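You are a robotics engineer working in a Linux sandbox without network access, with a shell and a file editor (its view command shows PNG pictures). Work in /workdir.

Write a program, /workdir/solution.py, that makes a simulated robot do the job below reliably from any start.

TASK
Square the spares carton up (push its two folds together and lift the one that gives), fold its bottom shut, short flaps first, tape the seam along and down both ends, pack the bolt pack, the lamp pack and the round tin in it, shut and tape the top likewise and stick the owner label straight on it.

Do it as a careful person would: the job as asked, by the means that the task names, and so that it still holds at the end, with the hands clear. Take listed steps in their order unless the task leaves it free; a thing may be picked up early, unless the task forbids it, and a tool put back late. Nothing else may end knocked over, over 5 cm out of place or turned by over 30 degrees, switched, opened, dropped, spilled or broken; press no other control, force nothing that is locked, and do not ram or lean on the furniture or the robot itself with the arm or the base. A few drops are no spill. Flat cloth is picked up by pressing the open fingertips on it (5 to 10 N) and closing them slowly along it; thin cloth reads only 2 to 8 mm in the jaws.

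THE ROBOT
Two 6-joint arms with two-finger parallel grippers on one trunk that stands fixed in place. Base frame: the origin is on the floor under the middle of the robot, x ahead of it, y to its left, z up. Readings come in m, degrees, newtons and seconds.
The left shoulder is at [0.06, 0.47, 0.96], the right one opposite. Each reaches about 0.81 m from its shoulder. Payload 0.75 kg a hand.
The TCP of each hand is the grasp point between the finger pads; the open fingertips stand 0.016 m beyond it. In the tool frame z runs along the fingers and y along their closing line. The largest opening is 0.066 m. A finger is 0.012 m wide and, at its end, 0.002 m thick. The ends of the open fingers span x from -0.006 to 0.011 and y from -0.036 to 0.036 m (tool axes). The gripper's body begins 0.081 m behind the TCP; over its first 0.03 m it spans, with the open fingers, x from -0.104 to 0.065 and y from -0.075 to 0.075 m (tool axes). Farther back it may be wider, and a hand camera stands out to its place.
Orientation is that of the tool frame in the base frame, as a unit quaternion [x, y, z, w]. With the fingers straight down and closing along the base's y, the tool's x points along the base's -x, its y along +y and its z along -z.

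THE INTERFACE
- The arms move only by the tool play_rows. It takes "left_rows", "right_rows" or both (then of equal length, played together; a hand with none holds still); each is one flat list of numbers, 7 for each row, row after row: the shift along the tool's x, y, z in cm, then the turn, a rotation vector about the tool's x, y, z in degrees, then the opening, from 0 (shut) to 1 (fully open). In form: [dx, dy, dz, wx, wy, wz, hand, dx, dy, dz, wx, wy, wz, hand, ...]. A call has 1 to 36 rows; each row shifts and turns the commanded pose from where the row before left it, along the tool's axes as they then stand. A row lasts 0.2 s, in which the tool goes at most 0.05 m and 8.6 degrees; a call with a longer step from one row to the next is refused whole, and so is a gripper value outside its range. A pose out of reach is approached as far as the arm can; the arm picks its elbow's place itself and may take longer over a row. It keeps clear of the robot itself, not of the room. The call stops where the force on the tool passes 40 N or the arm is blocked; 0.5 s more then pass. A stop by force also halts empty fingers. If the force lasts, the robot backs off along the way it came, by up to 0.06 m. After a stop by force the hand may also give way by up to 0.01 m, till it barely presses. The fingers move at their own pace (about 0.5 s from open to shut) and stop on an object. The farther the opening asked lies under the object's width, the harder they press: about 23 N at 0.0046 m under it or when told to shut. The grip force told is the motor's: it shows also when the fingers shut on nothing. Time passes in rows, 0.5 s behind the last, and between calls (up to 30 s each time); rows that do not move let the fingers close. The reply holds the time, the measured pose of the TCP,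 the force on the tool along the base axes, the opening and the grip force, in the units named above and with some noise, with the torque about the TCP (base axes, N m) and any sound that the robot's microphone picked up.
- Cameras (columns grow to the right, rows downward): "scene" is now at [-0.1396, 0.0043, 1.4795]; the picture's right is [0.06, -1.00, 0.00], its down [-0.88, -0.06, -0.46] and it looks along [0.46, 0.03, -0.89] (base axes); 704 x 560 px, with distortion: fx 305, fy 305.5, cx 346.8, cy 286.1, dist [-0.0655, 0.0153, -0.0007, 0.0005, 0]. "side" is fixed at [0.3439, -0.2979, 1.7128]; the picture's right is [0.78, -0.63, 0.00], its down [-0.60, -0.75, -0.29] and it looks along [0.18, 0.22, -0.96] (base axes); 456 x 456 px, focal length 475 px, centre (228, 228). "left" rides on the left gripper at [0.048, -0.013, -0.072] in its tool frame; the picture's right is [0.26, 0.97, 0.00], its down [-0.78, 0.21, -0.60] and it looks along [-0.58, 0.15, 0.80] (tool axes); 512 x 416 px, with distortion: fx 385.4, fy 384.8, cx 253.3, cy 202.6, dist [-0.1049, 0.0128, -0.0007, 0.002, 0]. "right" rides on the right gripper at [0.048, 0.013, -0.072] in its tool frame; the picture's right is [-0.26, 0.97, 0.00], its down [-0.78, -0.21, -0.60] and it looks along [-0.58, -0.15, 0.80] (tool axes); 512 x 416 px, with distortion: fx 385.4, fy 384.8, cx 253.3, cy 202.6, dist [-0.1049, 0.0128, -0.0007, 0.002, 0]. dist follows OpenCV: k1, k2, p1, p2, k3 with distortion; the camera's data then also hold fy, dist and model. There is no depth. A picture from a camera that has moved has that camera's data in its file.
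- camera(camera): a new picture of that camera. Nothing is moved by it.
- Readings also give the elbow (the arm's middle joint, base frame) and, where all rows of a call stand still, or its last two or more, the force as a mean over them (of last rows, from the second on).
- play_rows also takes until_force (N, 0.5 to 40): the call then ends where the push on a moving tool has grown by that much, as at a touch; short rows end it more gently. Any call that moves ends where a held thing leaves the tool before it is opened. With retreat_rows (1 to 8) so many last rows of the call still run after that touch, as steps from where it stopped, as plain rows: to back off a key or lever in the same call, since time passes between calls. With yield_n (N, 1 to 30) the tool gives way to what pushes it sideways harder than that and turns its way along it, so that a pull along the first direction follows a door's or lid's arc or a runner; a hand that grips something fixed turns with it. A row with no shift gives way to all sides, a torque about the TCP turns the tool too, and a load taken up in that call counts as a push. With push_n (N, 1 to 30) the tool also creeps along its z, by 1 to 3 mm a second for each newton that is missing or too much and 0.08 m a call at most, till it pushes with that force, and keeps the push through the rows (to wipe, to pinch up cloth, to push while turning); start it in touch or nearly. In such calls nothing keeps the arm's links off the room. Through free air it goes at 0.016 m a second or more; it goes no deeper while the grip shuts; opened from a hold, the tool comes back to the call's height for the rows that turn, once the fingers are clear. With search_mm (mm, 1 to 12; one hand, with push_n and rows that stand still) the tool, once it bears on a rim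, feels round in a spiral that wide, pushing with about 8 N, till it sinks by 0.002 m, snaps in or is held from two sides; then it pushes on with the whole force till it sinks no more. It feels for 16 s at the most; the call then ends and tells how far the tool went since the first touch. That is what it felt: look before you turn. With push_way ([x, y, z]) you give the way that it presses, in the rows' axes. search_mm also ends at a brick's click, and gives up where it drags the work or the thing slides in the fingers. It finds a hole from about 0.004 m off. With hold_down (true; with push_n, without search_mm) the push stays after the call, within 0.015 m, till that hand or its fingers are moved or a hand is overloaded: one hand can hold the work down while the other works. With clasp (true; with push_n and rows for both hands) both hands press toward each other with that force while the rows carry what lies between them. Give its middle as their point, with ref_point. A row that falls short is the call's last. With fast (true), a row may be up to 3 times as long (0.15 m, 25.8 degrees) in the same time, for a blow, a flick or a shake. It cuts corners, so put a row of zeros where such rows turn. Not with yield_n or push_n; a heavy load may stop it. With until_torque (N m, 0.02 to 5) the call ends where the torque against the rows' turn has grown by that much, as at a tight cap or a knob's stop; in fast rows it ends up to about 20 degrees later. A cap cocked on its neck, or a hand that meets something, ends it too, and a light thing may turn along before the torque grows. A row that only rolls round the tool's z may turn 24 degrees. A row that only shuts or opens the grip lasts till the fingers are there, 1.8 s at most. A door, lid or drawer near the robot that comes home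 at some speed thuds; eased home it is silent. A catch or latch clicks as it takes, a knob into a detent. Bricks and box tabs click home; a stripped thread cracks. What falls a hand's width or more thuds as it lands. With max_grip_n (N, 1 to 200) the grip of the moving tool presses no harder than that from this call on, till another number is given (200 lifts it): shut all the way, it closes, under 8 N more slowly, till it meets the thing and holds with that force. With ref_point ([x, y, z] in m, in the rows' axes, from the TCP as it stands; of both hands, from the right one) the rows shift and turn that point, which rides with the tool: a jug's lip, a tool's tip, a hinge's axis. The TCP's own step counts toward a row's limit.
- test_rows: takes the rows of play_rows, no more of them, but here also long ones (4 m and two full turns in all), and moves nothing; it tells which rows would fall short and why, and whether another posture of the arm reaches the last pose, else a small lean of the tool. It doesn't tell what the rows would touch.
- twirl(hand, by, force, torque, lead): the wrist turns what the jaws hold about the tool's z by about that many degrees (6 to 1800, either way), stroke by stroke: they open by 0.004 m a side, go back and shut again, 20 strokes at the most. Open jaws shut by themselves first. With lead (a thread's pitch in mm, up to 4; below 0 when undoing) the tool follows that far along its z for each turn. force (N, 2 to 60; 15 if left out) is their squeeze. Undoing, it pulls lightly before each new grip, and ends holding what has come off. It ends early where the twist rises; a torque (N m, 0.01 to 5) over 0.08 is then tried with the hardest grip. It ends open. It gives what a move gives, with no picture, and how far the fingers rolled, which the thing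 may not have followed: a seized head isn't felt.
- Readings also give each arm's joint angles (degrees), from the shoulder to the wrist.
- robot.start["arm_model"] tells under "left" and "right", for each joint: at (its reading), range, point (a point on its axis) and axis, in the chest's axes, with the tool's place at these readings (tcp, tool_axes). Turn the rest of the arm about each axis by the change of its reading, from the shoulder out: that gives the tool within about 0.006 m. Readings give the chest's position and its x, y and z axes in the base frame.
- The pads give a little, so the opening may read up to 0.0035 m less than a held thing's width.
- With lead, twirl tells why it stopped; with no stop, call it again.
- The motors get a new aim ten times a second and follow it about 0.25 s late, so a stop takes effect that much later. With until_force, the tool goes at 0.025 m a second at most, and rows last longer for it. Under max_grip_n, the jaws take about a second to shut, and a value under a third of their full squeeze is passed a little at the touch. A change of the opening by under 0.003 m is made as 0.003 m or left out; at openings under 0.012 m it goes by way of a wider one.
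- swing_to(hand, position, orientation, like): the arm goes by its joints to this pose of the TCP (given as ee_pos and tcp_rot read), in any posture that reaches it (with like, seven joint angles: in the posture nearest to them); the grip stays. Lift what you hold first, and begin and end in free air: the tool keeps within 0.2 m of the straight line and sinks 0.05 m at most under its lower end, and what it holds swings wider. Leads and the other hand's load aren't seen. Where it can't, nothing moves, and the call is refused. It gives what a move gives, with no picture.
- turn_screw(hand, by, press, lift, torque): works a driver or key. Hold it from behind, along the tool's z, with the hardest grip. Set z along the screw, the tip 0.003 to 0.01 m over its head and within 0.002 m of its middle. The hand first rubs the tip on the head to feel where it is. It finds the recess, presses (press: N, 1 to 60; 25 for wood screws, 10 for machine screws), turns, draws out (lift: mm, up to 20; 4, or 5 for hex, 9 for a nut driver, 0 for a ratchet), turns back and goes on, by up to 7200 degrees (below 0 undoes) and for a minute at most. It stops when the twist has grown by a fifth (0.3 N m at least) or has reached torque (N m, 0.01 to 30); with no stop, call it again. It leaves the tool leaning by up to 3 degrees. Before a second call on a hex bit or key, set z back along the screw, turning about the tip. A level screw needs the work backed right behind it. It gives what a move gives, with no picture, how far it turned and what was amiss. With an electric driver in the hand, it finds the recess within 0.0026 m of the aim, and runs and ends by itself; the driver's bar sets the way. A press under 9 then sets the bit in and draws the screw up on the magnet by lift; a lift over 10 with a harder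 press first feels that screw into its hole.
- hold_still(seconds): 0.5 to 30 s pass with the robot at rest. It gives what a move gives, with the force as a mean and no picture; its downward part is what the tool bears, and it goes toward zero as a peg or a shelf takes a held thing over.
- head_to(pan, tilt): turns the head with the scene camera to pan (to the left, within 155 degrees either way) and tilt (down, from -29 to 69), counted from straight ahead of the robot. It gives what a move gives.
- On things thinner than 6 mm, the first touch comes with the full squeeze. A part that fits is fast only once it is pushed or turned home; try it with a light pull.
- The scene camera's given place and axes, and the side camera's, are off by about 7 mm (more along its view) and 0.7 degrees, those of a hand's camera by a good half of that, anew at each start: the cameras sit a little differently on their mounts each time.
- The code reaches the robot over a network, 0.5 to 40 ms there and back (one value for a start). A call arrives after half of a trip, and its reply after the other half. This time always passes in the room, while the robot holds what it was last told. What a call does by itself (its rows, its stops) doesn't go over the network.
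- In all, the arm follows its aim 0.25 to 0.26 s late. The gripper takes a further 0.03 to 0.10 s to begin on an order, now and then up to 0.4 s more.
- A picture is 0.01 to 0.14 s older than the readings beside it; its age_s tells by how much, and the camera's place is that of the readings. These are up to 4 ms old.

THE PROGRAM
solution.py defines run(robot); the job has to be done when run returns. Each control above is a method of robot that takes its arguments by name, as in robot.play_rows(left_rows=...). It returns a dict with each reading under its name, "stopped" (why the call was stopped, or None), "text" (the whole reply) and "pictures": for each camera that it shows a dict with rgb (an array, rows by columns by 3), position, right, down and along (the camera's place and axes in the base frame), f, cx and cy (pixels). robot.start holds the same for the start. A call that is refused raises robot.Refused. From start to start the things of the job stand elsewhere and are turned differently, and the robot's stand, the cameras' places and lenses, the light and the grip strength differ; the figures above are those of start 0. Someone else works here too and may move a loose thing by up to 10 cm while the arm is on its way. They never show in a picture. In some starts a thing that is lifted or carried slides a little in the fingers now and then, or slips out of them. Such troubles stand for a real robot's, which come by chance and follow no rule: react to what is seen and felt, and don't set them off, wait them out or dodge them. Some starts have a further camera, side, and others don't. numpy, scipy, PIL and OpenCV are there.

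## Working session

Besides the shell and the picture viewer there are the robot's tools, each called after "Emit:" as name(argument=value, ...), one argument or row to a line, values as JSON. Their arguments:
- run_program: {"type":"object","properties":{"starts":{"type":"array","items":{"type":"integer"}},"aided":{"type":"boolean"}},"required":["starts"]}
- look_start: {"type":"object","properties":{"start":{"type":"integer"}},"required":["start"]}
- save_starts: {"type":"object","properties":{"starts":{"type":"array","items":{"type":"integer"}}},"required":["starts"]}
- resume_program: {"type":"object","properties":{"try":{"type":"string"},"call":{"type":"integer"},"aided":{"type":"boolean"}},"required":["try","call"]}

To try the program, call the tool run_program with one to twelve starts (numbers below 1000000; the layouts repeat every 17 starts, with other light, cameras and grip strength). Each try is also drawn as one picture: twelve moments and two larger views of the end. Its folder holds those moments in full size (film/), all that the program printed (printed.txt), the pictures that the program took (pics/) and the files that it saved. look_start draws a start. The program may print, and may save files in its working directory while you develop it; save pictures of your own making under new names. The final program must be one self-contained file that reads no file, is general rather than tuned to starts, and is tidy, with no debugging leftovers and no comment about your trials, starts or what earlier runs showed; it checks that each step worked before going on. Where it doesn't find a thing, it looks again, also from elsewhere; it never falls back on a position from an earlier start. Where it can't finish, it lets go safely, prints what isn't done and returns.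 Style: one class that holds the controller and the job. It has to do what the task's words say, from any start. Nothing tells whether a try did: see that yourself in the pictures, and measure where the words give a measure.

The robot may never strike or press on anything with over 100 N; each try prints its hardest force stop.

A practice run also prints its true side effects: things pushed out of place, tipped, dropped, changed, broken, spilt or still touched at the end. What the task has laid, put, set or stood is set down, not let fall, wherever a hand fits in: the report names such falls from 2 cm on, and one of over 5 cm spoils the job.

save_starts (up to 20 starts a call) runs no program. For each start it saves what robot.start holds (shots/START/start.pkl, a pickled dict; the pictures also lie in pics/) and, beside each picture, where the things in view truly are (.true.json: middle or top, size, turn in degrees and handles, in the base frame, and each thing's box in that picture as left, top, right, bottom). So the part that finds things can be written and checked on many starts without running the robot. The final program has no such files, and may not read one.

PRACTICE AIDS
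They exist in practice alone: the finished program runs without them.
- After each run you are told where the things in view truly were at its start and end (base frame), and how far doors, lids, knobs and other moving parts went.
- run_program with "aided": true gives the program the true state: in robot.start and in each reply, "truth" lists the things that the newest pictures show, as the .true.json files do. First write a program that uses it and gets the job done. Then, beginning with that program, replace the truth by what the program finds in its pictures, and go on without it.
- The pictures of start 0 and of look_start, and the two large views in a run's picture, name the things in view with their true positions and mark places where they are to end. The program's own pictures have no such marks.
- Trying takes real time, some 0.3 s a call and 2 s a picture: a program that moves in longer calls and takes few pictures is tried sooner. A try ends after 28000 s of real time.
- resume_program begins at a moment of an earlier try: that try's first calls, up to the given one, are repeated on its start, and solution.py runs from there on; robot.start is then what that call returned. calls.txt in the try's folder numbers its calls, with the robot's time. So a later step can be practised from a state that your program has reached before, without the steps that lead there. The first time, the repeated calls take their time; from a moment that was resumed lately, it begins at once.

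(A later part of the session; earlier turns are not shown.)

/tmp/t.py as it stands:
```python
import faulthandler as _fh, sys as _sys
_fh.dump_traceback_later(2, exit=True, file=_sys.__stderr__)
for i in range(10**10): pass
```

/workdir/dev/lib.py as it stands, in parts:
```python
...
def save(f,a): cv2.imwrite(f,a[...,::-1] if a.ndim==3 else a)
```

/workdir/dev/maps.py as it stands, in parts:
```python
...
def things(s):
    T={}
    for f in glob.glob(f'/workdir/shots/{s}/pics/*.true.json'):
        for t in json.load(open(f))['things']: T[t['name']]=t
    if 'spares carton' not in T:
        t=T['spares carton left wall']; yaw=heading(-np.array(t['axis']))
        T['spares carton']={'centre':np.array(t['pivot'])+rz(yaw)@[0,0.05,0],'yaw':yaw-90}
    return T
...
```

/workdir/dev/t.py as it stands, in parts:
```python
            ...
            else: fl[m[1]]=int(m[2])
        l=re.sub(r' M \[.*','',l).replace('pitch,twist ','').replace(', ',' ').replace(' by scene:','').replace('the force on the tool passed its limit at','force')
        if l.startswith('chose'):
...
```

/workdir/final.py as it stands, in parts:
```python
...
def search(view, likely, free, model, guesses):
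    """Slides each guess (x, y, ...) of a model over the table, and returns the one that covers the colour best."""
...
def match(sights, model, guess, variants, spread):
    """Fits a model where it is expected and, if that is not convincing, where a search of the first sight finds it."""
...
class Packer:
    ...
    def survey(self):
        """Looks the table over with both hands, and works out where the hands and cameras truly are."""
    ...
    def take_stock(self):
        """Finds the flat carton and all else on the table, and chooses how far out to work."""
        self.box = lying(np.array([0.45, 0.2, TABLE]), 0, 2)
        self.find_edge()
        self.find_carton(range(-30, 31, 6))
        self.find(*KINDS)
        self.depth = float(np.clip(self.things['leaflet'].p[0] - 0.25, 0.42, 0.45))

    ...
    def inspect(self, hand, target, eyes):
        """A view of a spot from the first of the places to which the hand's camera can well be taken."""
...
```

```bash
cd /workdir && for r in 088_start216 084_start28 081_start56; do grep -B4 -A12 "left the tool" runs/$r/printed.txt | grep -v "^chose\|^ *$" | tr -s ' ' | cut -c1-150; echo; done
```

```text
 round tin by left: [457.1 326.5 0.2] q 1.00 c 0.22
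 round tin by left: [456.7 326.2 0.1] q 1.00 c 0.18
#235 gripped L[449 328 750]e[1 1 0]F[-3 1 3]w53 R[292 -470 1057]e[-2 -1 -1]F[3 0 0]w40 | C[408 4 772] h90 r-0 t0 s88 bb90 fb90 lb90 rb90 roun[452 329 
 #236 stopped in row 5 (left hand): the held thing left the tool; the commanded pose is now the measured one
 from left [ 27. 16. 128. -69. 15. -89.]
 [0.4484 0.3265 0.8304] [ 27. 14. 128. -63. 16. -95.]
 carton by scene: C[414 2 772] h91 r0 t0 s90 q 0.86
#243 seen L[295 470 1058]e[1 0 2]F[0 -1 -3]w30 R[292 -471 1059]e[-2 -1 1]F[1 0 -1]w40 | C[408 4 772] h90 r-0 t0 s88 roun[457 326 735]y122
 round tin by scene: [462.9 323.8 0.1] q 0.86 c 0.39
 round tin by left: [461.8 325.3 -0.1] q 1.00 c 0.22
 round tin by left: [461.7 324.9 0.2] q 0.97 c 0.18
#253 gripped L[452 326 749]e[-1 1 -1]F[-2 0 2]w54 R[293 -471 1060]e[-1 -1 2]F[1 0 0]w40 | C[408 4 772] h90 r-0 t0 s88 bb90 fb90 lb90 rb90
#257 lifted L[452 327 830]e[-1 2 -1]F[0 1 -6]w54 R[293 -471 1060]e[-1 -1 2]F[1 0 0]w40 | C[408 4 772] h90 r-0 t0 s88 bb90 fb90 lb90 rb90 roun[457 328 
 carton by scene: C[414 2 772] h92 r0 t0 s90 q 0.87
#266 over L[413 11 957]e[-1 1 -1]F[7 -8 -1]w54 R[293 -471 1060]e[-1 -1 2]F[1 0 -1]w40 | C[408 4 772] h90 r-0 t0 s88 bb90 fb90 rb90 roun[409 1 943]y35

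 bolt pack by left: [339.4 284.9 -22.1] q 1.00 c 0.40
 bolt pack by left: [341.2 285.7 -21.6] q 0.98 c 0.72
#258 gripped L[336 284 757]e[1 -2 1]F[-4 3 3]w53 R[292 -469 1054]e[-2 1 -3]F[3 1 1]w52 | C[416 3 772] h90 r0 t0 s90 bb90 fb90 lb90 rb90 bolt[342 281 7
 #259 stopped in row 4 (left hand): the held thing left the tool; the commanded pose is now the measured one
 from left [ 42. 9. 142. -68. 15. 97.]
 [0.3347 0.2857 0.8353] [ 42. 3. 141. -50. 18. 78.]
 carton by scene: C[413 3 772] h90 r0 t0 s90 q 0.86
#266 seen L[295 469 1061]e[1 -1 2]F[1 -2 -3]w30 R[292 -469 1057]e[-2 0 -1]F[1 1 -2]w52 | C[416 3 772] h90 r0 t0 s90
 bolt pack by scene: [337.4 283.5 -14.2] q 0.74 c 0.61
 bolt pack by left: [337.5 282.6 -14.2] q 1.00 c 0.41
 bolt pack by left: [338.2 282.1 -14.3] q 0.97 c 0.71
#275 gripped L[333 284 754]e[0 1 -1]F[-1 2 2]w50 R[293 -469 1058]e[-2 0 1]F[1 0 -1]w52 | C[416 3 772] h90 r0 t0 s90 bb90 fb90 lb90 rb90
#278 lifted L[331 285 833]e[-2 1 -3]F[0 1 -6]w50 R[293 -469 1059]e[-2 0 1]F[2 0 -1]w52 | C[416 3 772] h90 r0 t0 s90 bb90 fb90 lb90 rb90 bolt[339 282 8
 carton by scene: C[415 4 772] h90 r0 t0 s90 q 0.80
#285 over L[441 3 964]e[0 0 1]F[-8 13 -5]w50 R[293 -470 1059]e[-1 0 1]F[2 0 -2]w52 | C[416 3 772] h90 r-0 t0 s90 bb90 fb90 lb90 bolt[449 1 947]y178

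 bolt pack by left: [353.9 305. 62.2] q 1.00 c 0.41
 bolt pack by left: [354.4 305.6 62. ] q 1.00 c 0.67
#257 gripped L[353 301 753]e[1 1 -2]F[-3 2 6]w50 R[294 -469 1055]e[0 1 -3]F[4 1 2]w52 | C[420 3 772] h90 r0 t0 s88 bb90 fb90 lb90 rb90
 #258 stopped in row 5 (left hand): the held thing left the tool; the commanded pose is now the measured one
 from left [ 45. 18. 119. -32. 55. 128.]
 [0.3517 0.3008 0.8353] [ 45. 18. 119. -31. 56. 128.]
 bolt pack by scene: [353.2 304.4 62.2] q 0.88 c 0.61
 bolt pack by left: [352.9 305.1 61.7] q 1.00 c 0.41
 bolt pack by left: [353.3 305.3 61.6] q 1.00 c 0.65
#273 gripped L[352 300 755]e[1 -1 0]F[-2 1 2]w50 R[293 -470 1058]e[-1 0 0]F[2 1 0]w52 | C[420 3 772] h90 r0 t0 s88 bb90 fb90 lb90 rb90
#276 lifted L[349 302 834]e[-1 1 -2]F[-1 -1 -8]w50 R[293 -470 1058]e[-1 0 0]F[2 1 0]w52 | C[420 3 772] h90 r0 t0 s88 bb90 fb90 lb90 rb90 bolt[360 304 
#282 over L[442 5 965]e[1 1 2]F[0 -1 -6]w50 R[293 -470 1059]e[-1 0 1]F[1 1 0]w52 | C[420 3 772] h90 r0 t0 s88 bb90 fb90 lb90 rb90 bolt[454 3 948]y-179
#284 down L[443 36 767]e[2 3 -2]F[-5 8 1]w50 R[293 -471 1059]e[-2 0 1]F[1 1 0]w52 | C[420 3 772] h90 r0 t0 s88 bb90 fb90 lb90 rb90 bolt[455 34 750]y-1
#285 set L[448 22 767]e[7 -1 5]F[0 2 1]w50 R[293 -471 1059]e[-2 0 1]F[1 0 -1]w52 | C[421 2 772] h90 r-0 t0 s88 bb90 fb90 lb90 rb90 roun[428 -91 743]y-
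 inside [0.65, 0.33]
```

```bash
cd /workdir && python3 - <<'E'
import re,glob,numpy as np
for r in sorted(glob.glob('runs/0[7-9]*_start*')):
    try: L=open(r+'/printed.txt').read().split('\n')
    except: continue
    last={};out=[];prevC=None
    for l in L:
        m=re.match(r'#(\d+) (\w+)',l)
        if not m: continue
        for n,v in re.findall(r'(roun|lamp|bolt|owne)\[([-\d ]+)\]',l):
            v=np.array(v.split(),float)
            if n in last and abs(v[2]-last[n][2])<2 and abs(last[n][1])>180 and abs(v[1])>180 and np.linalg.norm(v-last[n])>15: out.append(f'{n}@{m[1]} {m[2]} {np.linalg.norm(v-last[n]):.0f}')
            last[n]=v
    g=[(np.array(re.findall(r'-?[\d.]+',x)[:3],float)) for x in re.findall(r'gun by \w+: \[([^\]]*)\] q 0.[7-9]','\n'.join(L))]
    for a,b in zip(g,g[1:]):
        if np.linalg.norm(a[:2]-b[:2])>30: out.append(f'gun {np.linalg.norm(a[:2]-b[:2]):.0f}')
    if out: print(r[5:],out)
E
```

```text
070_start43 ['lamp@48 pushed 70']
078_start46 ['lamp@48 pushed 92']
081_start18 ['gun 35']
081_start21 ['roun@189 gripped 96']
081_start56 ['roun@203 gripped 52']
084_start31 ['roun@196 gripped 101']
088_start214 ['bolt@63 pushed 98', 'gun 40']
088_start219 ['lamp@66 pushed 61']
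095_start214 ['roun@218 gripped 98', 'gun 35']
095_start231 ['gun 32']
095_start232 ['roun@226 gripped 65']
095_start238 ['roun@231 gripped 76']
```

```bash
cd /workdir && cat dev/tp.sh; for r in runs/095_start* runs/088_start*; do grep -B1 "^#[0-9]* \[0.186" $r/printed.txt >/dev/null; grep -E "^#[0-9]+ \[ *0\.1[34][0-9]* +-0.062 +(42|37|32|27)|heard|\[ *0.186" $r/printed.txt | sed -E 's/^#[0-9]+ \[ *0\.1[34][0-9]* +-0.062 +([0-9]+).*/\1/; s/.*heard: /h:/; s/^#[0-9]+ \[ *0.186.*/|/' | cut -c1-20 | tr '\n' ' '; echo; done; grep -n "def alike" -A5 src/*.py
```

```text
#!/bin/bash
# one line for each taping pass
for d in /workdir/runs/$1*; do echo "== $(basename $d)"; grep -v "^ *$" $d/printed.txt | python3 -c "
import sys,re
L=sys.stdin.read().split('\n'); out=''
for i,l in enumerate(L):
    if ' lifted ' in l and 'roller' in L[i+1]: out+='\n'+l.split()[0]
    m=re.search(r'heard: (.*)',l)
    if m and ('rip' in l or 'snap' in l): out+=' '+''.join(w[0].upper() for w in m[1].split(', '))
    m=re.match(r'#\d+ \[ ?(-0.136 -0.0[15]|0.136 -0.0[2-3]|0.136 -0.054 49|-0.035)',' '.join(l.split()))
    if m and 'roller' in L[i+1]:
        r=re.search(r'roller \[(.*?)\].*twist \[(.*?)\] lean (-?\d+)',L[i+1]); out+=' <'+r[1].replace(', ',' ')+'|'+' '.join(str(round(float(x))) for x in r[2].split(', '))+'>'
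    m=re.search(r'tape the (\w+).*\[(\S+)',l)
    if m: out+=' '+m[1]+m[2][1:]
    if 'Stopped' in l: out+='\n'+l[:90]
print(out.strip())
"; done
h:rip h:rip h:rip h:rip, rip h:rip, rip, rip h:rip h:rip h:snap 42 | h:rip h:snap, rip h:rip h:rip, rip h:rip, rip, rip h:rip h:rip, snap, rip h:snap 42 | 
h:rip h:rip h:rip, rip h:rip, rip, rip h:rip h:rip h:snap 42 | h:rip h:snap, rip h:rip h:rip, rip h:rip, rip, rip h:rip h:snap 42 | 
h:rip h:rip h:rip, rip h:rip, rip, rip h:rip h:snap 42 | h:rip h:snap, rip h:rip h:rip, rip h:rip, rip, rip h:rip h:snap 42 | 
h:rip h:rip h:rip, rip h:rip, rip, rip h:rip h:rip h:snap 42 | h:rip h:snap, rip h:rip h:rip, rip h:rip, rip, rip h:rip h:rip, snap, rip h:snap 42 | 
h:rip h:rip h:rip, rip h:rip, rip, rip h:rip h:snap 42 | h:rip h:snap, rip h:rip h:rip, rip h:rip, rip, rip h:rip h:snap, rip, snap 42 | 
h:rip h:rip h:rip, rip h:rip, rip, rip h:rip h:rip h:snap 42 | h:rip h:snap, rip h:rip h:rip, rip h:rip, rip, rip h:rip h:rip, snap, rip h:snap 42 | 
h:rip h:rip h:rip, rip h:rip, rip, rip h:rip h:rip h:snap 42 | h:rip h:snap, rip h:rip h:rip, rip h:rip, rip, rip h:rip h:rip, snap, rip h:snap 42 | 
h:rip, rip h:rip h:rip, rip h:rip, rip, rip h:rip h:rip h:snap 42 | h:rip h:snap, rip h:rip h:rip, rip h:rip, rip, rip h:rip h:rip, snap, rip h:snap 42 | 
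h:rip h:rip h:rip, rip h:rip, rip, rip h:rip h:rip h:snap 42 | h:rip h:snap, rip h:rip h:rip, rip h:rip, rip, rip h:rip h:snap 42 | 
h:rip, rip h:rip h:rip, rip h:rip, rip, rip h:rip h:rip h:snap 42 | h:rip h:snap, rip h:rip h:rip, rip h:rip, rip, rip h:rip h:rip, snap, rip h:snap 42 | 
h:rip, rip h:rip h:rip, rip h:rip, rip, rip h:rip h:rip h:snap 42 | h:rip h:snap, rip h:rip h:rip, rip h:rip, rip, rip h:rip h:rip h:snap, rip, snap 42 | 
h:rip, rip h:rip h:rip, rip h:rip, rip, rip h:rip h:rip h:rip h:snap 42 | h:rip, snap, rip, sn h:snap, rip, rip h:rip h:rip, rip h:rip, rip, rip h:rip h:rip h:rip, snap, rip h:snap 42 | 
h:rip, rip h:rip h:rip, rip h:rip, rip, rip h:rip h:rip h:snap 42 | h:rip h:snap, rip, rip h:rip h:rip, rip h:rip, rip, rip h:rip h:snap 42 | 
42 37 32 27 | h:rip h:rip h:rip h:rip, rip h:rip, rip, rip h:rip h:rip h:snap 42 | h:rip h:snap, rip h:rip h:rip, rip h:rip, rip, rip h:rip 42 h:snap 37 | 
h:rip, rip h:rip h:rip, rip h:rip, rip, rip h:rip h:rip h:snap 42 | 42 37 32 27 | 
h:rip h:rip h:rip, rip h:rip, rip, rip h:rip h:rip h:snap 42 | h:rip h:snap, rip h:rip h:rip, rip h:rip, rip, rip h:rip h:snap, rip h:snap 42 | 
h:rip h:rip h:rip, rip h:rip, rip, rip h:rip h:snap 42 | h:rip h:snap, rip h:rip h:rip, rip h:rip, rip, rip h:rip h:rip, snap, rip h:snap 42 | 

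h:rip h:rip h:rip, rip h:rip, rip, rip h:rip h:rip h:snap 42 | h:rip h:snap, rip h:rip h:rip, rip h:rip, rip, rip h:rip h:snap 42 | 
h:rip h:rip h:rip, rip h:rip, rip, rip h:rip h:rip h:snap 42 | h:rip h:snap, rip h:rip h:rip, rip h:rip, rip, rip h:rip h:rip, snap, rip h:rip, snap 42 | 
src/a_geom.py:150:def alike(a, b):
src/a_geom.py-151-    """Whether two poses are the same but for the errors of seeing."""
src/a_geom.py-152-    return np.linalg.norm(a.p - b.p) < 0.012 and np.linalg.norm(turn_of(a.R @ b.R.T)) < 7
src/a_geom.py-153-
```

```bash
cd /workdir; python3 dev/t.py 095_start237 | grep -v "^chose" | awk '/lifted/{n++} n>=5' | head -0; grep -v "^ *$" runs/095_start237/printed.txt | tr -s ' ' | sed -n '/^#3[23][0-9] lifted R\|^#3[0-9][0-9] regripped/,/0.186/p' | sed -E 's/ L\[[^R]*R\[/ R[/; s/\| C.*//; s/ M \[.*//; s/pitch,twist//' | cut -c1-130 | head -48
```

```text
#340 regripped R[478 -399 871]e[-2 0 0]F[6 0 -5]w22 
 roller [-360, 271, -81] grip [-60, -21, -1]  [-1.4, -0.4, -37] lean 49
#341 lifted R[460 -396 968]e[-2 2 0]F[10 -1 -5]w22 
 roller [-200, 366, -46] grip [-58, -19, 2]  [-2.2, -0.2, -36] lean 13
 gun in hand [-54.9 -16.9 -3.1 38.4] q 0.79
#343 in hand R[516 -98 1050]e[-4 4 4]F[1 0 -8]w22 
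 roller [-157, 7, 29] grip [-57, -16, 2]  [0.3, -0.4, 0] lean 24
#344 [-0.151 -0.056 8. ] R[565 -118 968]e[0 0 0]F[-9 -3 -2]w22 
 roller [-153, -5, -59] grip [-58, -15, 3]  [0.4, -0.8, 1] lean 8
 #345 heard: rip
#345 [-0.136 -0.054 14. ] R[535 -106 970]e[2 -4 0]F[16 2 -6]w24 
 roller [-136, -1, -59] grip [-60, -14, 1]  [0.2, 9.9, 2] lean 12
 #346 heard: snap, rip
#346 [-0.136 -0.01 17. ] R[526 -102 1013]e[3 -3 1]F[9 -2 -9]w24 
 roller [-137, -2, -16] grip [-60, -14, 1]  [0.5, 10.7, 1] lean 16
#347 [-0.142 0.028 4. ] R[569 -119 1052]e[0 0 1]F[-11 -5 -6]w22 
 roller [-148, -10, 21] grip [-62, -14, 2]  [2.4, 1.2, -1] lean 5
 gun in hand [-63.5 -16.9 -2.9 41.6] q 0.65
#348 in hand R[569 -119 1052]e[0 0 1]F[-11 -5 -6]w22 
 roller [-148, -10, 21] grip [-62, -14, 2]  [-0.8, 1.2, -1] lean 5
 #349 heard: rip
#349 [-0.102 0.012 0. ] R[545 -111 1040]e[0 -2 -2]F[10 5 4]w22 
 roller [-104, 3, 11] grip [-62, -15, 1]  [-0.5, 1.1, 0] lean 0
 #350 heard: rip, rip
#350 [-0.035 0.012 0. ] R[485 -84 1039]e[0 -3 -2]F[8 4 4]w22 
 roller [-36, 4, 11] grip [-62, -15, 1]  [-0.7, 0.3, 1] lean -1
 #352 heard: rip, rip, rip
#352 [0.116 0.012 12. ] R[311 -1 1042]e[2 -3 -2]F[5 6 0]w22 
 roller [109, 6, 11] grip [-62, -15, -1]  [-0.9, 0.4, 0] lean 13
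#353 [0.146 -0.026 56. ] R[156 73 939]e[2 0 -3]F[2 -9 -2]w22 
 roller [141, 3, -27] grip [-60, -17, -2]  [0.2, 0.2, 0] lean 56
 #354 heard: rip
#354 [0.136 -0.034 50. ] R[173 63 946]e[-5 1 -2]F[-8 12 -8]w24 
 roller [134, 7, -31] grip [-61, -18, -1]  [-1.4, -10.7, 0] lean 51
#355 [0.136 -0.022 50. ] R[174 64 957]e[-3 0 -3]F[-6 4 -11]w24 
 roller [134, 8, -22] grip [-61, -18, -2]  [-1.8, -11.3, 1] lean 51
#356 [0.136 -0.062 49. ] R[175 63 919]e[-5 0 -4]F[-8 4 -1]w24 
 roller [136, 10, -62] grip [-61, -17, -1]  [-2.0, -12.3, 1] lean 50
 #357 heard: snap
#357 [0.136 -0.062 42. ] R[196 53 935]e[-3 -1 -3]F[-7 11 -6]w24 
 roller [135, 8, -63] grip [-61, -17, -1]  [-1.7, -12.0, 1] lean 42
#358 [0.186 0.04 20. ] R[220 43 1069]e[0 0 0]F[0 1 -8]w22 
```

```bash
cd /workdir && cat dev/ends.py; rm -f v/a.png; timeout 100 python3 dev/ends.py 095_start237; python3 -c "
from PIL import Image; print(Image.open('v/a.png').size)"
```

```text
exec(open('/workdir/dev/lib2.py').read())
def flat(v,c,part):
    e=LONG/2+BOARD; top=(HIGH+BOARD)/2; ys=np.arange(-.07,.07,.001)
    if part=='top': P=[[x,y,top] for x in np.arange(-e,e,.002) for y in ys]
    else: P=[[e if part=='near' else -e,y,top-d] for d in np.arange(0,.1,.001) for y in ys]
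    im=np.clip(sample(v.rgb,project(v,c.p+np.array(P)@c.R.T)).reshape(-1,len(ys),3)*1.5,0,255).astype(np.uint8).copy()
    im[::10,70]=(0,255,0); 
    if part!='top': im[::20,:8]=(0,255,0)
    return im
ims=[]
for d in sorted(glob.glob(f'/workdir/runs/{sys.argv[1]}*')):
    r=os.path.basename(d); V=views(r)
    for a,v in zip(V,V[1:]):
        c=true_box(a.truth)
        if v.camera=='right' and a.camera=='scene' and c is not None and c.flaps[0,1]>85 and c.flaps[0,3]>85 and v.n-a.n<=4 and np.linalg.norm(v.p-(c.p+c.R@[-.21,.12,.15]))<.07:
            im=np.vstack([flat(v,c,'far')[::-1],flat(a,c,'top'),flat(a,c,'near')]).copy()
            cv2.putText(im,f'{r[9:]}#{v.n}',(2,12),0,.45,(255,255,0),1); ims.append(im)
tile(ims,min(9,len(ims)))
(280, 324)
```

View /workdir/v/a.png

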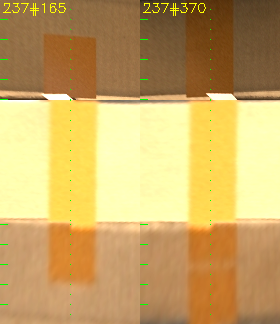

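```bash
cd /workdir; ls v | head -30
```

```text
a.png
b.png
i_fold_wedge.py
mask_left.png
mask_right.png
```

```bash
cd /workdir; timeout 200 python3 - <<'E'
import glob,numpy as np
from PIL import Image
R=[]
for f in glob.glob('runs/00*/pics/*_[lr]*.png')+glob.glob('runs/01*/pics/*_[lr]*.png'):
    a=np.asarray(Image.open(f).convert('RGB').resize((64,52))).astype(int)
    R.append((((a.min(2)>170)).mean(),f))
R.sort(reverse=True); print(R[:6])
E
```

```text
[]
```

```bash
cd /workdir && cat > dev/x.py <<'E'
def main(b):
    b.survey(); b.take_stock()
    p = b.things['leaflet'].p
    print('leaflet', p)
    for dy, dz in ((-0.08, 0.0), (0.05, 0.0), (-0.06, -0.04)):
        try:
            t = np.array([p[0], p[1] + dy, 0.87 + dz])
            b.inspect('right', t, [t + [-d, -0.03, 0.1] for d in (0.24, 0.28, 0.32)])
        except RuntimeError as e: print(e)
QUIET = True
E
./mk dev/x.py
```

```text
(no output)
```

Emit:
run_program(
  starts=[1],
  aided=true,
)

```text
start 1: the program ran to its end; ended at 80 s after 65 calls; force stops 0; side effects: none; picture: runs/096_start1/film.png
truly, at the start (base frame, m): spares carton middle [0.445, 0.05, 0.722], turned -90.0 degrees; bolt pack middle [0.424, 0.384, 0.737], turned -80.0 degrees; spares carton inside top [0.4, 0.05, 0.808], turned -90.0 degrees; lamp pack middle [0.333, -0.32, 0.74], turned -93.0 degrees; round tin middle [0.318, 0.305, 0.735], turned -167.0 degrees; owner label middle [0.485, 0.265, 0.795], turned -90.0 degrees; spares carton back bottom flap middle [0.351, -0.12, 0.732], turned to 0.0 degrees (shut 90.0, open 0.0); label feeder middle [0.511, 0.265, 0.757], turned -90.0 degrees; spares carton left bottom flap middle [0.355, 0.085, 0.729], turned to 0.0 degrees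 (shut 90.0, open 0.0); spares carton left wall middle [0.445, 0.085, 0.729], turned to 2.0 degrees (shut 90.0, open 0.0); spares carton front bottom flap middle [0.351, 0.05, 0.722], turned to 0.0 degrees (shut 90.0, open 0.0); spares carton back wall middle [0.445, -0.12, 0.732], turned to 178.0 degrees (shut 90.0, open 0.0); spares carton left top flap middle [0.535, 0.085, 0.729], turned to 0.0 degrees (shut 90.0, open 0.0); spares carton front top flap middle [0.539, 0.05, 0.722], turned to 0.0 degrees (shut 90.0, open 0.0); spares carton back top flap middle [0.539, -0.12, 0.732], turned to 0.0 degrees (shut 90.0, open 0.0)
truly, at the end (base frame, m): bolt pack middle [0.424, 0.384, 0.737], turned -80.0 degrees; spares carton inside top [0.4, 0.05, 0.808], turned -90.0 degrees; lamp pack middle [0.333, -0.32, 0.74], turned -93.0 degrees; round tin middle [0.318, 0.305, 0.735], turned -167.0 degrees; owner label middle [0.485, 0.265, 0.795], turned -90.0 degrees; spares carton back top flap middle [0.539, -0.12, 0.732], turned to 0.0 degrees (shut 90.0, open 0.0); leaflet middle [0.804, -0.035, 0.853], turned -90.0 degrees; spares carton back wall middle [0.445, -0.12, 0.732], turned to 178.0 degrees (shut 90.0, open 0.0); spares carton front top flap middle [0.539, 0.05, 0.722], turned to 0.0 degrees (shut 90.0, open 0.0); spares carton left top flap middle [0.535, 0.085, 0.729], turned to 0.0 degrees (shut 90.0, open 0.0); red tape gun middle [0.519, -0.371, 0.749], turned 10.0 degrees; spares carton back bottom flap middle [0.351, -0.12, 0.732], turned to 0.0 degrees (shut 90.0, open 0.0); spares carton left wall middle [0.445, 0.085, 0.729], turned to 2.0 degrees (shut 90.0, open 0.0); spares carton front bottom flap middle [0.351, 0.05, 0.722], turned to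 0.0 degrees (shut 90.0, open 0.0); spares carton left bottom flap middle [0.355, 0.085, 0.729], turned to 0.0 degrees (shut 90.0, open 0.0); label feeder middle [0.511, 0.265, 0.757], turned -90.0 degrees
truly, parts that move: spares carton back bottom flap turns from 90 (shut) to 0 (open) degrees: 0 at the start, 0 to 0 on the way, 0 at the end; spares carton left bottom flap turns from 90 (shut) to 0 (open) degrees: 0 at the start, 0 to 0 on the way, 0 at the end; spares carton left wall turns from 90 (shut) to 0 (open) degrees: 2 at the start, 2 to 2 on the way, 2 at the end; spares carton front bottom flap turns from 90 (shut) to 0 (open) degrees: 0 at the start, 0 to 0 on the way, 0 at the end; spares carton back wall turns from 90 (shut) to 0 (open) degrees: 178 at the start, 178 to 178 on the way, 178 at the end; spares carton left top flap turns from 90 (shut) to 0 (open) degrees: 0 at the start, 0 to 0 on the way, 0 at the end; spares carton front top flap turns from 90 (shut) to 0 (open) degrees: 0 at the start, 0 to 0 on the way, 0 at the end; spares carton back top flap turns from 90 (shut) to 0 (open) degrees: 0 at the start, 0 to 0 on the way, 0 at the end
```

```bash
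cd /workdir && rm -f v/a.png && python3 - <<'E'
import glob
from PIL import Image
fs=sorted(glob.glob('runs/096_start1/pics/*_right.png'))[-3:]
o=Image.new('RGB',(512*3,416))
for i,f in enumerate(fs): o.paste(Image.open(f),(512*i,0))
o.save('v/a.png')
E
```

```text
(no output)
```

View /workdir/v/a.png

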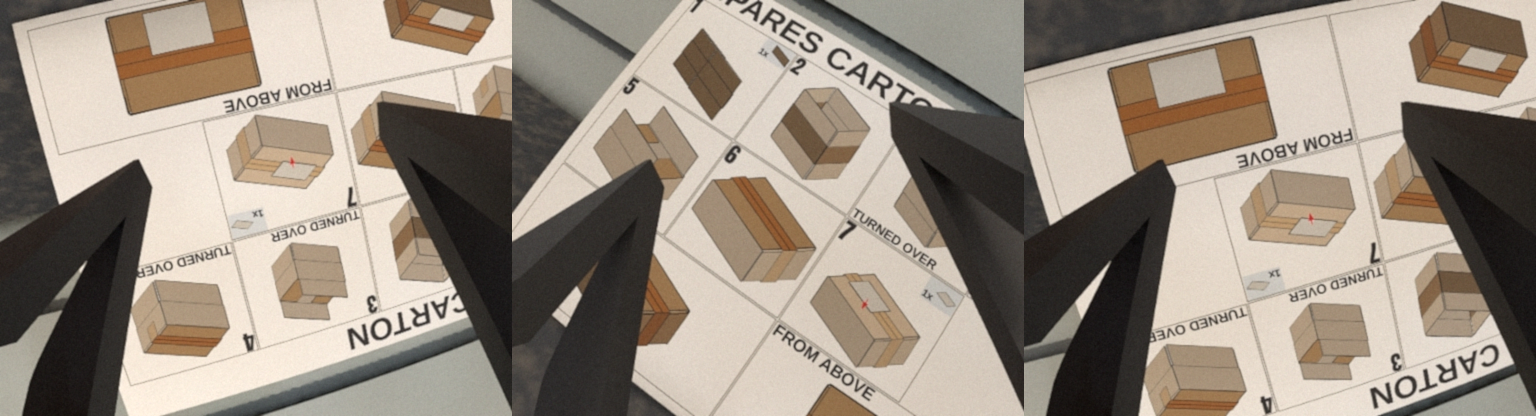

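```bash
cd /workdir && rm -f v/a.png; timeout 200 python3 dev/ends.py 095_start23[0-4]; python3 - <<'E'
from PIL import Image
import glob
a=Image.open('v/a.png'); print(a.size)
f=sorted(glob.glob('runs/096_start1/pics/*_right.png'))[-3:]
b=Image.open(f[0]).crop((125,265,245,370)).rotate(180).resize((360,315),Image.LANCZOS)
c=Image.open(f[1]).crop((170,165,320,295)).resize((360,312),Image.LANCZOS)
o=Image.new('RGB',(a.width,a.height)); o.paste(a,(0,0)); o.paste(b,(300,a.height-318)); o.paste(c,(680,a.height-318)); o.save('v/a.png')
E
```

```text
(1260, 324)
```

View /workdir/v/a.png

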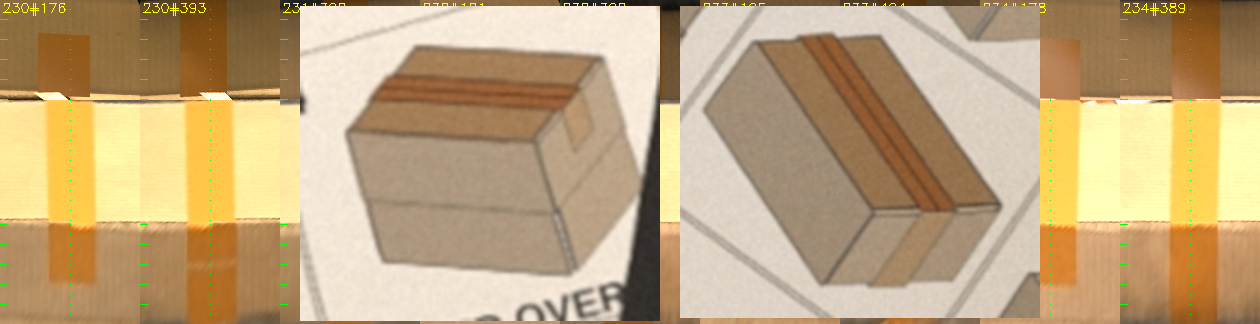

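```bash
cd /workdir && rm -f v/a.png; sed -i 's/tile(ims,min(9,len(ims)))/tile(ims,min(10,len(ims)))/' dev/ends.py; timeout 280 python3 dev/ends.py 095_start2; python3 -c "
from PIL import Image; print(Image.open('v/a.png').size)"
```

```text
(1400, 648)
```

View /workdir/v/a.png

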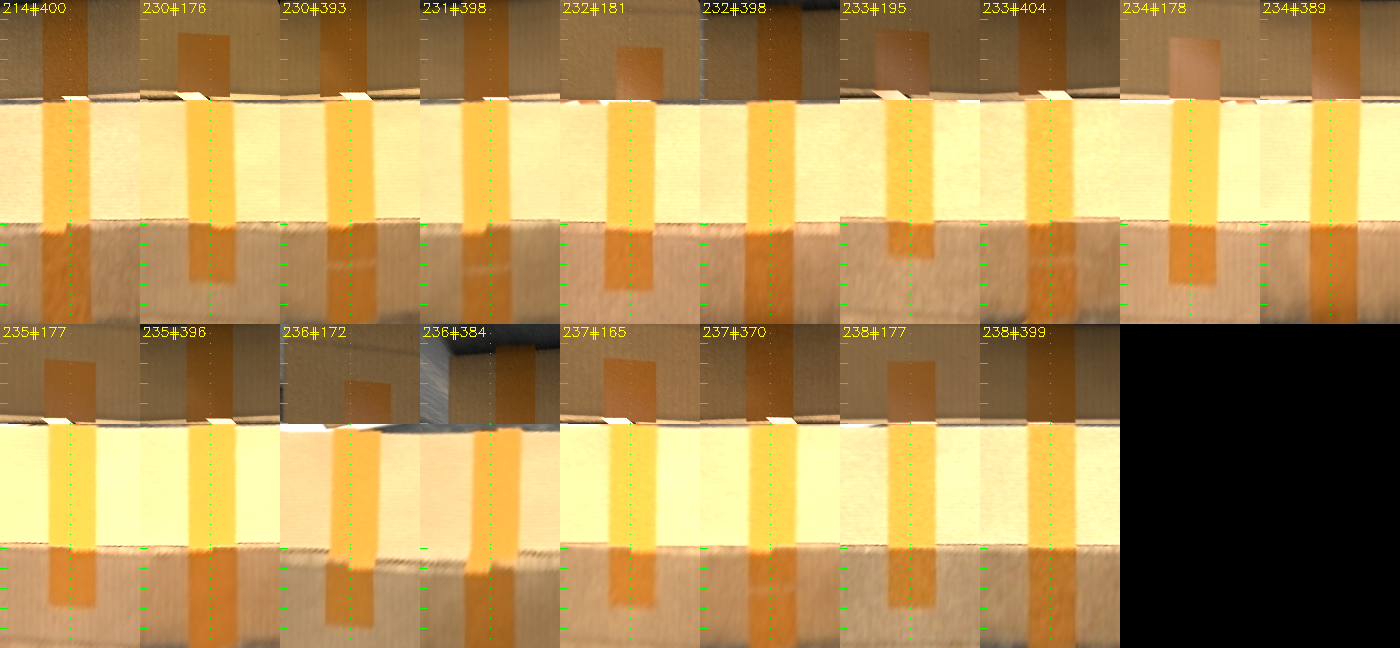

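```bash
cd /workdir && python3 - <<'E'
import re,glob
for r in sorted(glob.glob('runs/095_start*')):
    L=[' '.join(l.split()) for l in open(r+'/printed.txt') if l.strip()]
    out=r[-3:]+' '; snd=''
    for i,l in enumerate(L):
        m=re.search(r'heard: (.*)',l)
        if m: snd=''.join(w[0] for w in m[1].split(', '))
        m=re.match(r'#\d+ \[ ?0\.136 (-0.034 50|-0.022 50|-0.062 49|-0.062 42)',l)
        if m:
            q=re.search(r'roller \[(.*?)\].*twist \[(.*?)\] lean (-?\d+).* w (\S+)',L[i+1])
            out+=f" {snd or '-':3}<{q[1].replace(',','')}|t{float(q[2].split(', ')[1]):.0f} l{q[3]}>" if q else ' ?'
            if '42' in m[1]: print(out); out='    '
        if l.startswith('#') and 'heard' not in l: snd=''
E
```

```text
214  r  <136 13 -33|t-13 l49> -  <135 9 -21|t-14 l49> r  <134 9 -60|t-13 l49> s  <136 10 -61|t-14 l40>
     r  <134 4 -35|t-13 l50> -  <135 -2 -26|t-13 l49> rsr<135 1 -66|t-13 l49> s  <138 0 -67|t-14 l40>
230  r  <136 11 -31|t-13 l49> -  <136 8 -23|t-14 l49> r  <136 7 -60|t-14 l49> s  <136 7 -61|t-14 l41>
     r  <140 -6 -32|t-11 l50> -  <137 9 -22|t-11 l50> -  <137 13 -60|t-11 l50> s  <138 10 -61|t-11 l42>
231  r  <136 21 -35|t-14 l49> -  <136 16 -24|t-14 l48> -  <136 15 -65|t-15 l48> s  <138 13 -64|t-15 l40>
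     r  <134 13 -30|t-12 l51> -  <134 11 -20|t-12 l50> -  <135 11 -62|t-13 l49> s  <136 12 -63|t-13 l41>
232  r  <137 9 -32|t-12 l50> -  <136 6 -22|t-12 l50> r  <135 7 -59|t-12 l50> s  <136 8 -61|t-13 l42>
     r  <134 9 -32|t-11 l51> -  <134 6 -21|t-12 l50> rsr<135 6 -61|t-12 l49> s  <135 6 -61|t-12 l42>
233  r  <137 11 -33|t-13 l49> -  <136 11 -25|t-14 l49> -  <136 11 -62|t-13 l49> s  <136 11 -63|t-13 l41>
     r  <134 8 -31|t-11 l51> -  <135 11 -21|t-11 l51> -  <135 11 -60|t-11 l50> srs<135 10 -60|t-11 l42>
234  r  <135 8 -35|t-13 l50> -  <135 5 -26|t-14 l49> r  <136 6 -66|t-14 l48> s  <136 4 -65|t-14 l41>
     r  <134 11 -33|t-11 l51> -  <136 7 -23|t-12 l50> rsr<133 8 -60|t-11 l50> s  <134 8 -62|t-11 l42>
235  r  <135 8 -34|t-13 l50> -  <135 5 -24|t-13 l49> r  <135 8 -61|t-13 l49> s  <135 6 -63|t-13 l41>
     r  <135 8 -36|t-13 l50> -  <135 6 -27|t-13 l50> rsr<135 9 -64|t-13 l50> s  <137 7 -67|t-13 l41>
236  r  <136 14 -34|t-13 l50> -  <135 4 -22|t-13 l50> r  <135 4 -62|t-13 l49> s  <136 3 -62|t-13 l41>
     r  <135 9 -31|t-11 l51> -  <134 8 -23|t-12 l50> rsr<136 10 -64|t-13 l49> s  <137 10 -64|t-13 l41>
237  r  <136 9 -31|t-13 l49> -  <136 7 -21|t-13 l49> r  <135 11 -60|t-13 l49> s  <135 10 -61|t-13 l41>
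     r  <134 7 -31|t-11 l51> -  <134 8 -22|t-11 l51> -  <136 10 -62|t-12 l50> s  <135 8 -63|t-12 l42>
238  r  <136 2 -32|t-12 l50> -  <135 5 -21|t-12 l50> r  <134 7 -61|t-12 l49> s  <137 7 -63|t-13 l41>
     r  <135 7 -33|t-12 l50> -  <135 4 -23|t-13 l50> rsr<135 3 -59|t-12 l49> s  <135 4 -62|t-12 l42>
```

```bash
cd /workdir && python3 - <<'E'
import re,glob,numpy as np,collections
D=collections.defaultdict(list)
for r in sorted(glob.glob('runs/095_start*')+glob.glob('runs/088_start2[12][0-2,5,6]')):
    L=[' '.join(l.split()) for l in open(r+'/printed.txt') if l.strip()]
    for i,l in enumerate(L):
        m=re.match(r'#\d+ \[ ?(-?0\.\d+ -?0\.\d+ \d+)',l)
        q=m and re.search(r'roller \[(.*?)\] grip \[(.*?)\].*twist \[(.*?)\] lean (-?\d+).* w (\S+)',L[i+1])
        if q:
            v=[float(x) for x in q[1].split(',')]; t=[float(x) for x in q[3].split(',')]
            if abs(v[1])<60: D[m[1]].append(v+t+[float(q[5])*1000])
for k,v in D.items():
    v=np.array(v)
    if len(v)>5: print(f'{k:18}',len(v),'x %.0f±%.1f y %.1f±%.1f z %.0f±%.1f pitch %.1f twist %.1f±%.1f skew %.1f w %.1f±%.1f'%(v[:,0].mean(),v[:,0].std(),v[:,1].mean(),v[:,1].std(),v[:,2].mean(),v[:,2].std(),v[:,3].mean(),v[:,4].mean(),v[:,4].std(),v[:,5].mean(),v[:,6].mean(),v[:,6].std()))
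v=np.array(D['0.136 -0.034 50']); print(np.polyfit(v[:,6],v[:,1],1), np.corrcoef(v[:,6],v[:,1])[0,1])
v=np.array(D['-0.136 -0.054 14']); print(np.polyfit(v[:,6],v[:,1],1), np.corrcoef(v[:,6],v[:,1])[0,1])
E
```

```text
-0.151 -0.056 8    32 x -156±2.5 y 0.7±4.8 z -58±3.0 pitch -0.3 twist 0.1±0.6 skew 0.2 w 21.7±0.1
-0.136 -0.054 14   32 x -136±1.1 y 5.6±4.0 z -59±2.7 pitch -1.5 twist 12.6±1.2 skew 0.7 w 24.4±0.5
-0.136 -0.01 17    32 x -136±1.1 y 2.4±4.8 z -15±2.5 pitch -1.7 twist 12.8±1.2 skew 0.7 w 24.4±0.5
-0.142 0.028 4     32 x -145±1.5 y -5.9±4.6 z 21±2.9 pitch 1.7 twist 1.0±0.5 skew -0.7 w 21.7±0.1
-0.102 0.012 0     32 x -101±1.9 y 2.2±1.8 z 11±0.5 pitch -0.6 twist 0.8±0.5 skew 0.2 w 21.7±0.1
-0.035 0.012 0     32 x -34±1.7 y 2.6±1.9 z 11±0.6 pitch -0.6 twist 0.6±0.6 skew 0.3 w 21.7±0.1
0.116 0.012 12     32 x 115±2.2 y 3.0±2.8 z 11±0.0 pitch -0.4 twist 0.4±0.4 skew -0.0 w 21.7±0.1
0.146 -0.026 56    32 x 146±1.9 y 1.9±3.2 z -26±2.7 pitch -0.2 twist 0.0±0.7 skew 0.3 w 21.7±0.1
0.136 -0.034 50    32 x 135±1.3 y 9.7±4.9 z -33±2.1 pitch -2.4 twist -12.4±1.1 skew 1.7 w 24.6±0.5
0.136 -0.022 50    32 x 135±0.9 y 7.5±3.3 z -23±2.5 pitch -2.9 twist -12.9±1.3 skew 2.4 w 24.7±0.6
0.136 -0.062 49    32 x 135±0.8 y 8.9±3.3 z -62±2.6 pitch -3.0 twist -12.9±1.3 skew 2.3 w 24.8±0.6
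0.136 -0.062 42    32 x 136±1.2 y 8.1±2.9 z -63±1.9 pitch -3.1 twist -13.0±1.2 skew 2.7 w 24.8±0.6
0.186 0.04 20      32 x 198±4.9 y -15.6±8.7 z 38±2.0 pitch 3.6 twist -5.6±1.9 skew 2.3 w 22.5±0.5
[   7.87714684 -184.04107999] 0.805353213302216
[  2.51577998 -55.86203787] 0.2870686147452814
```

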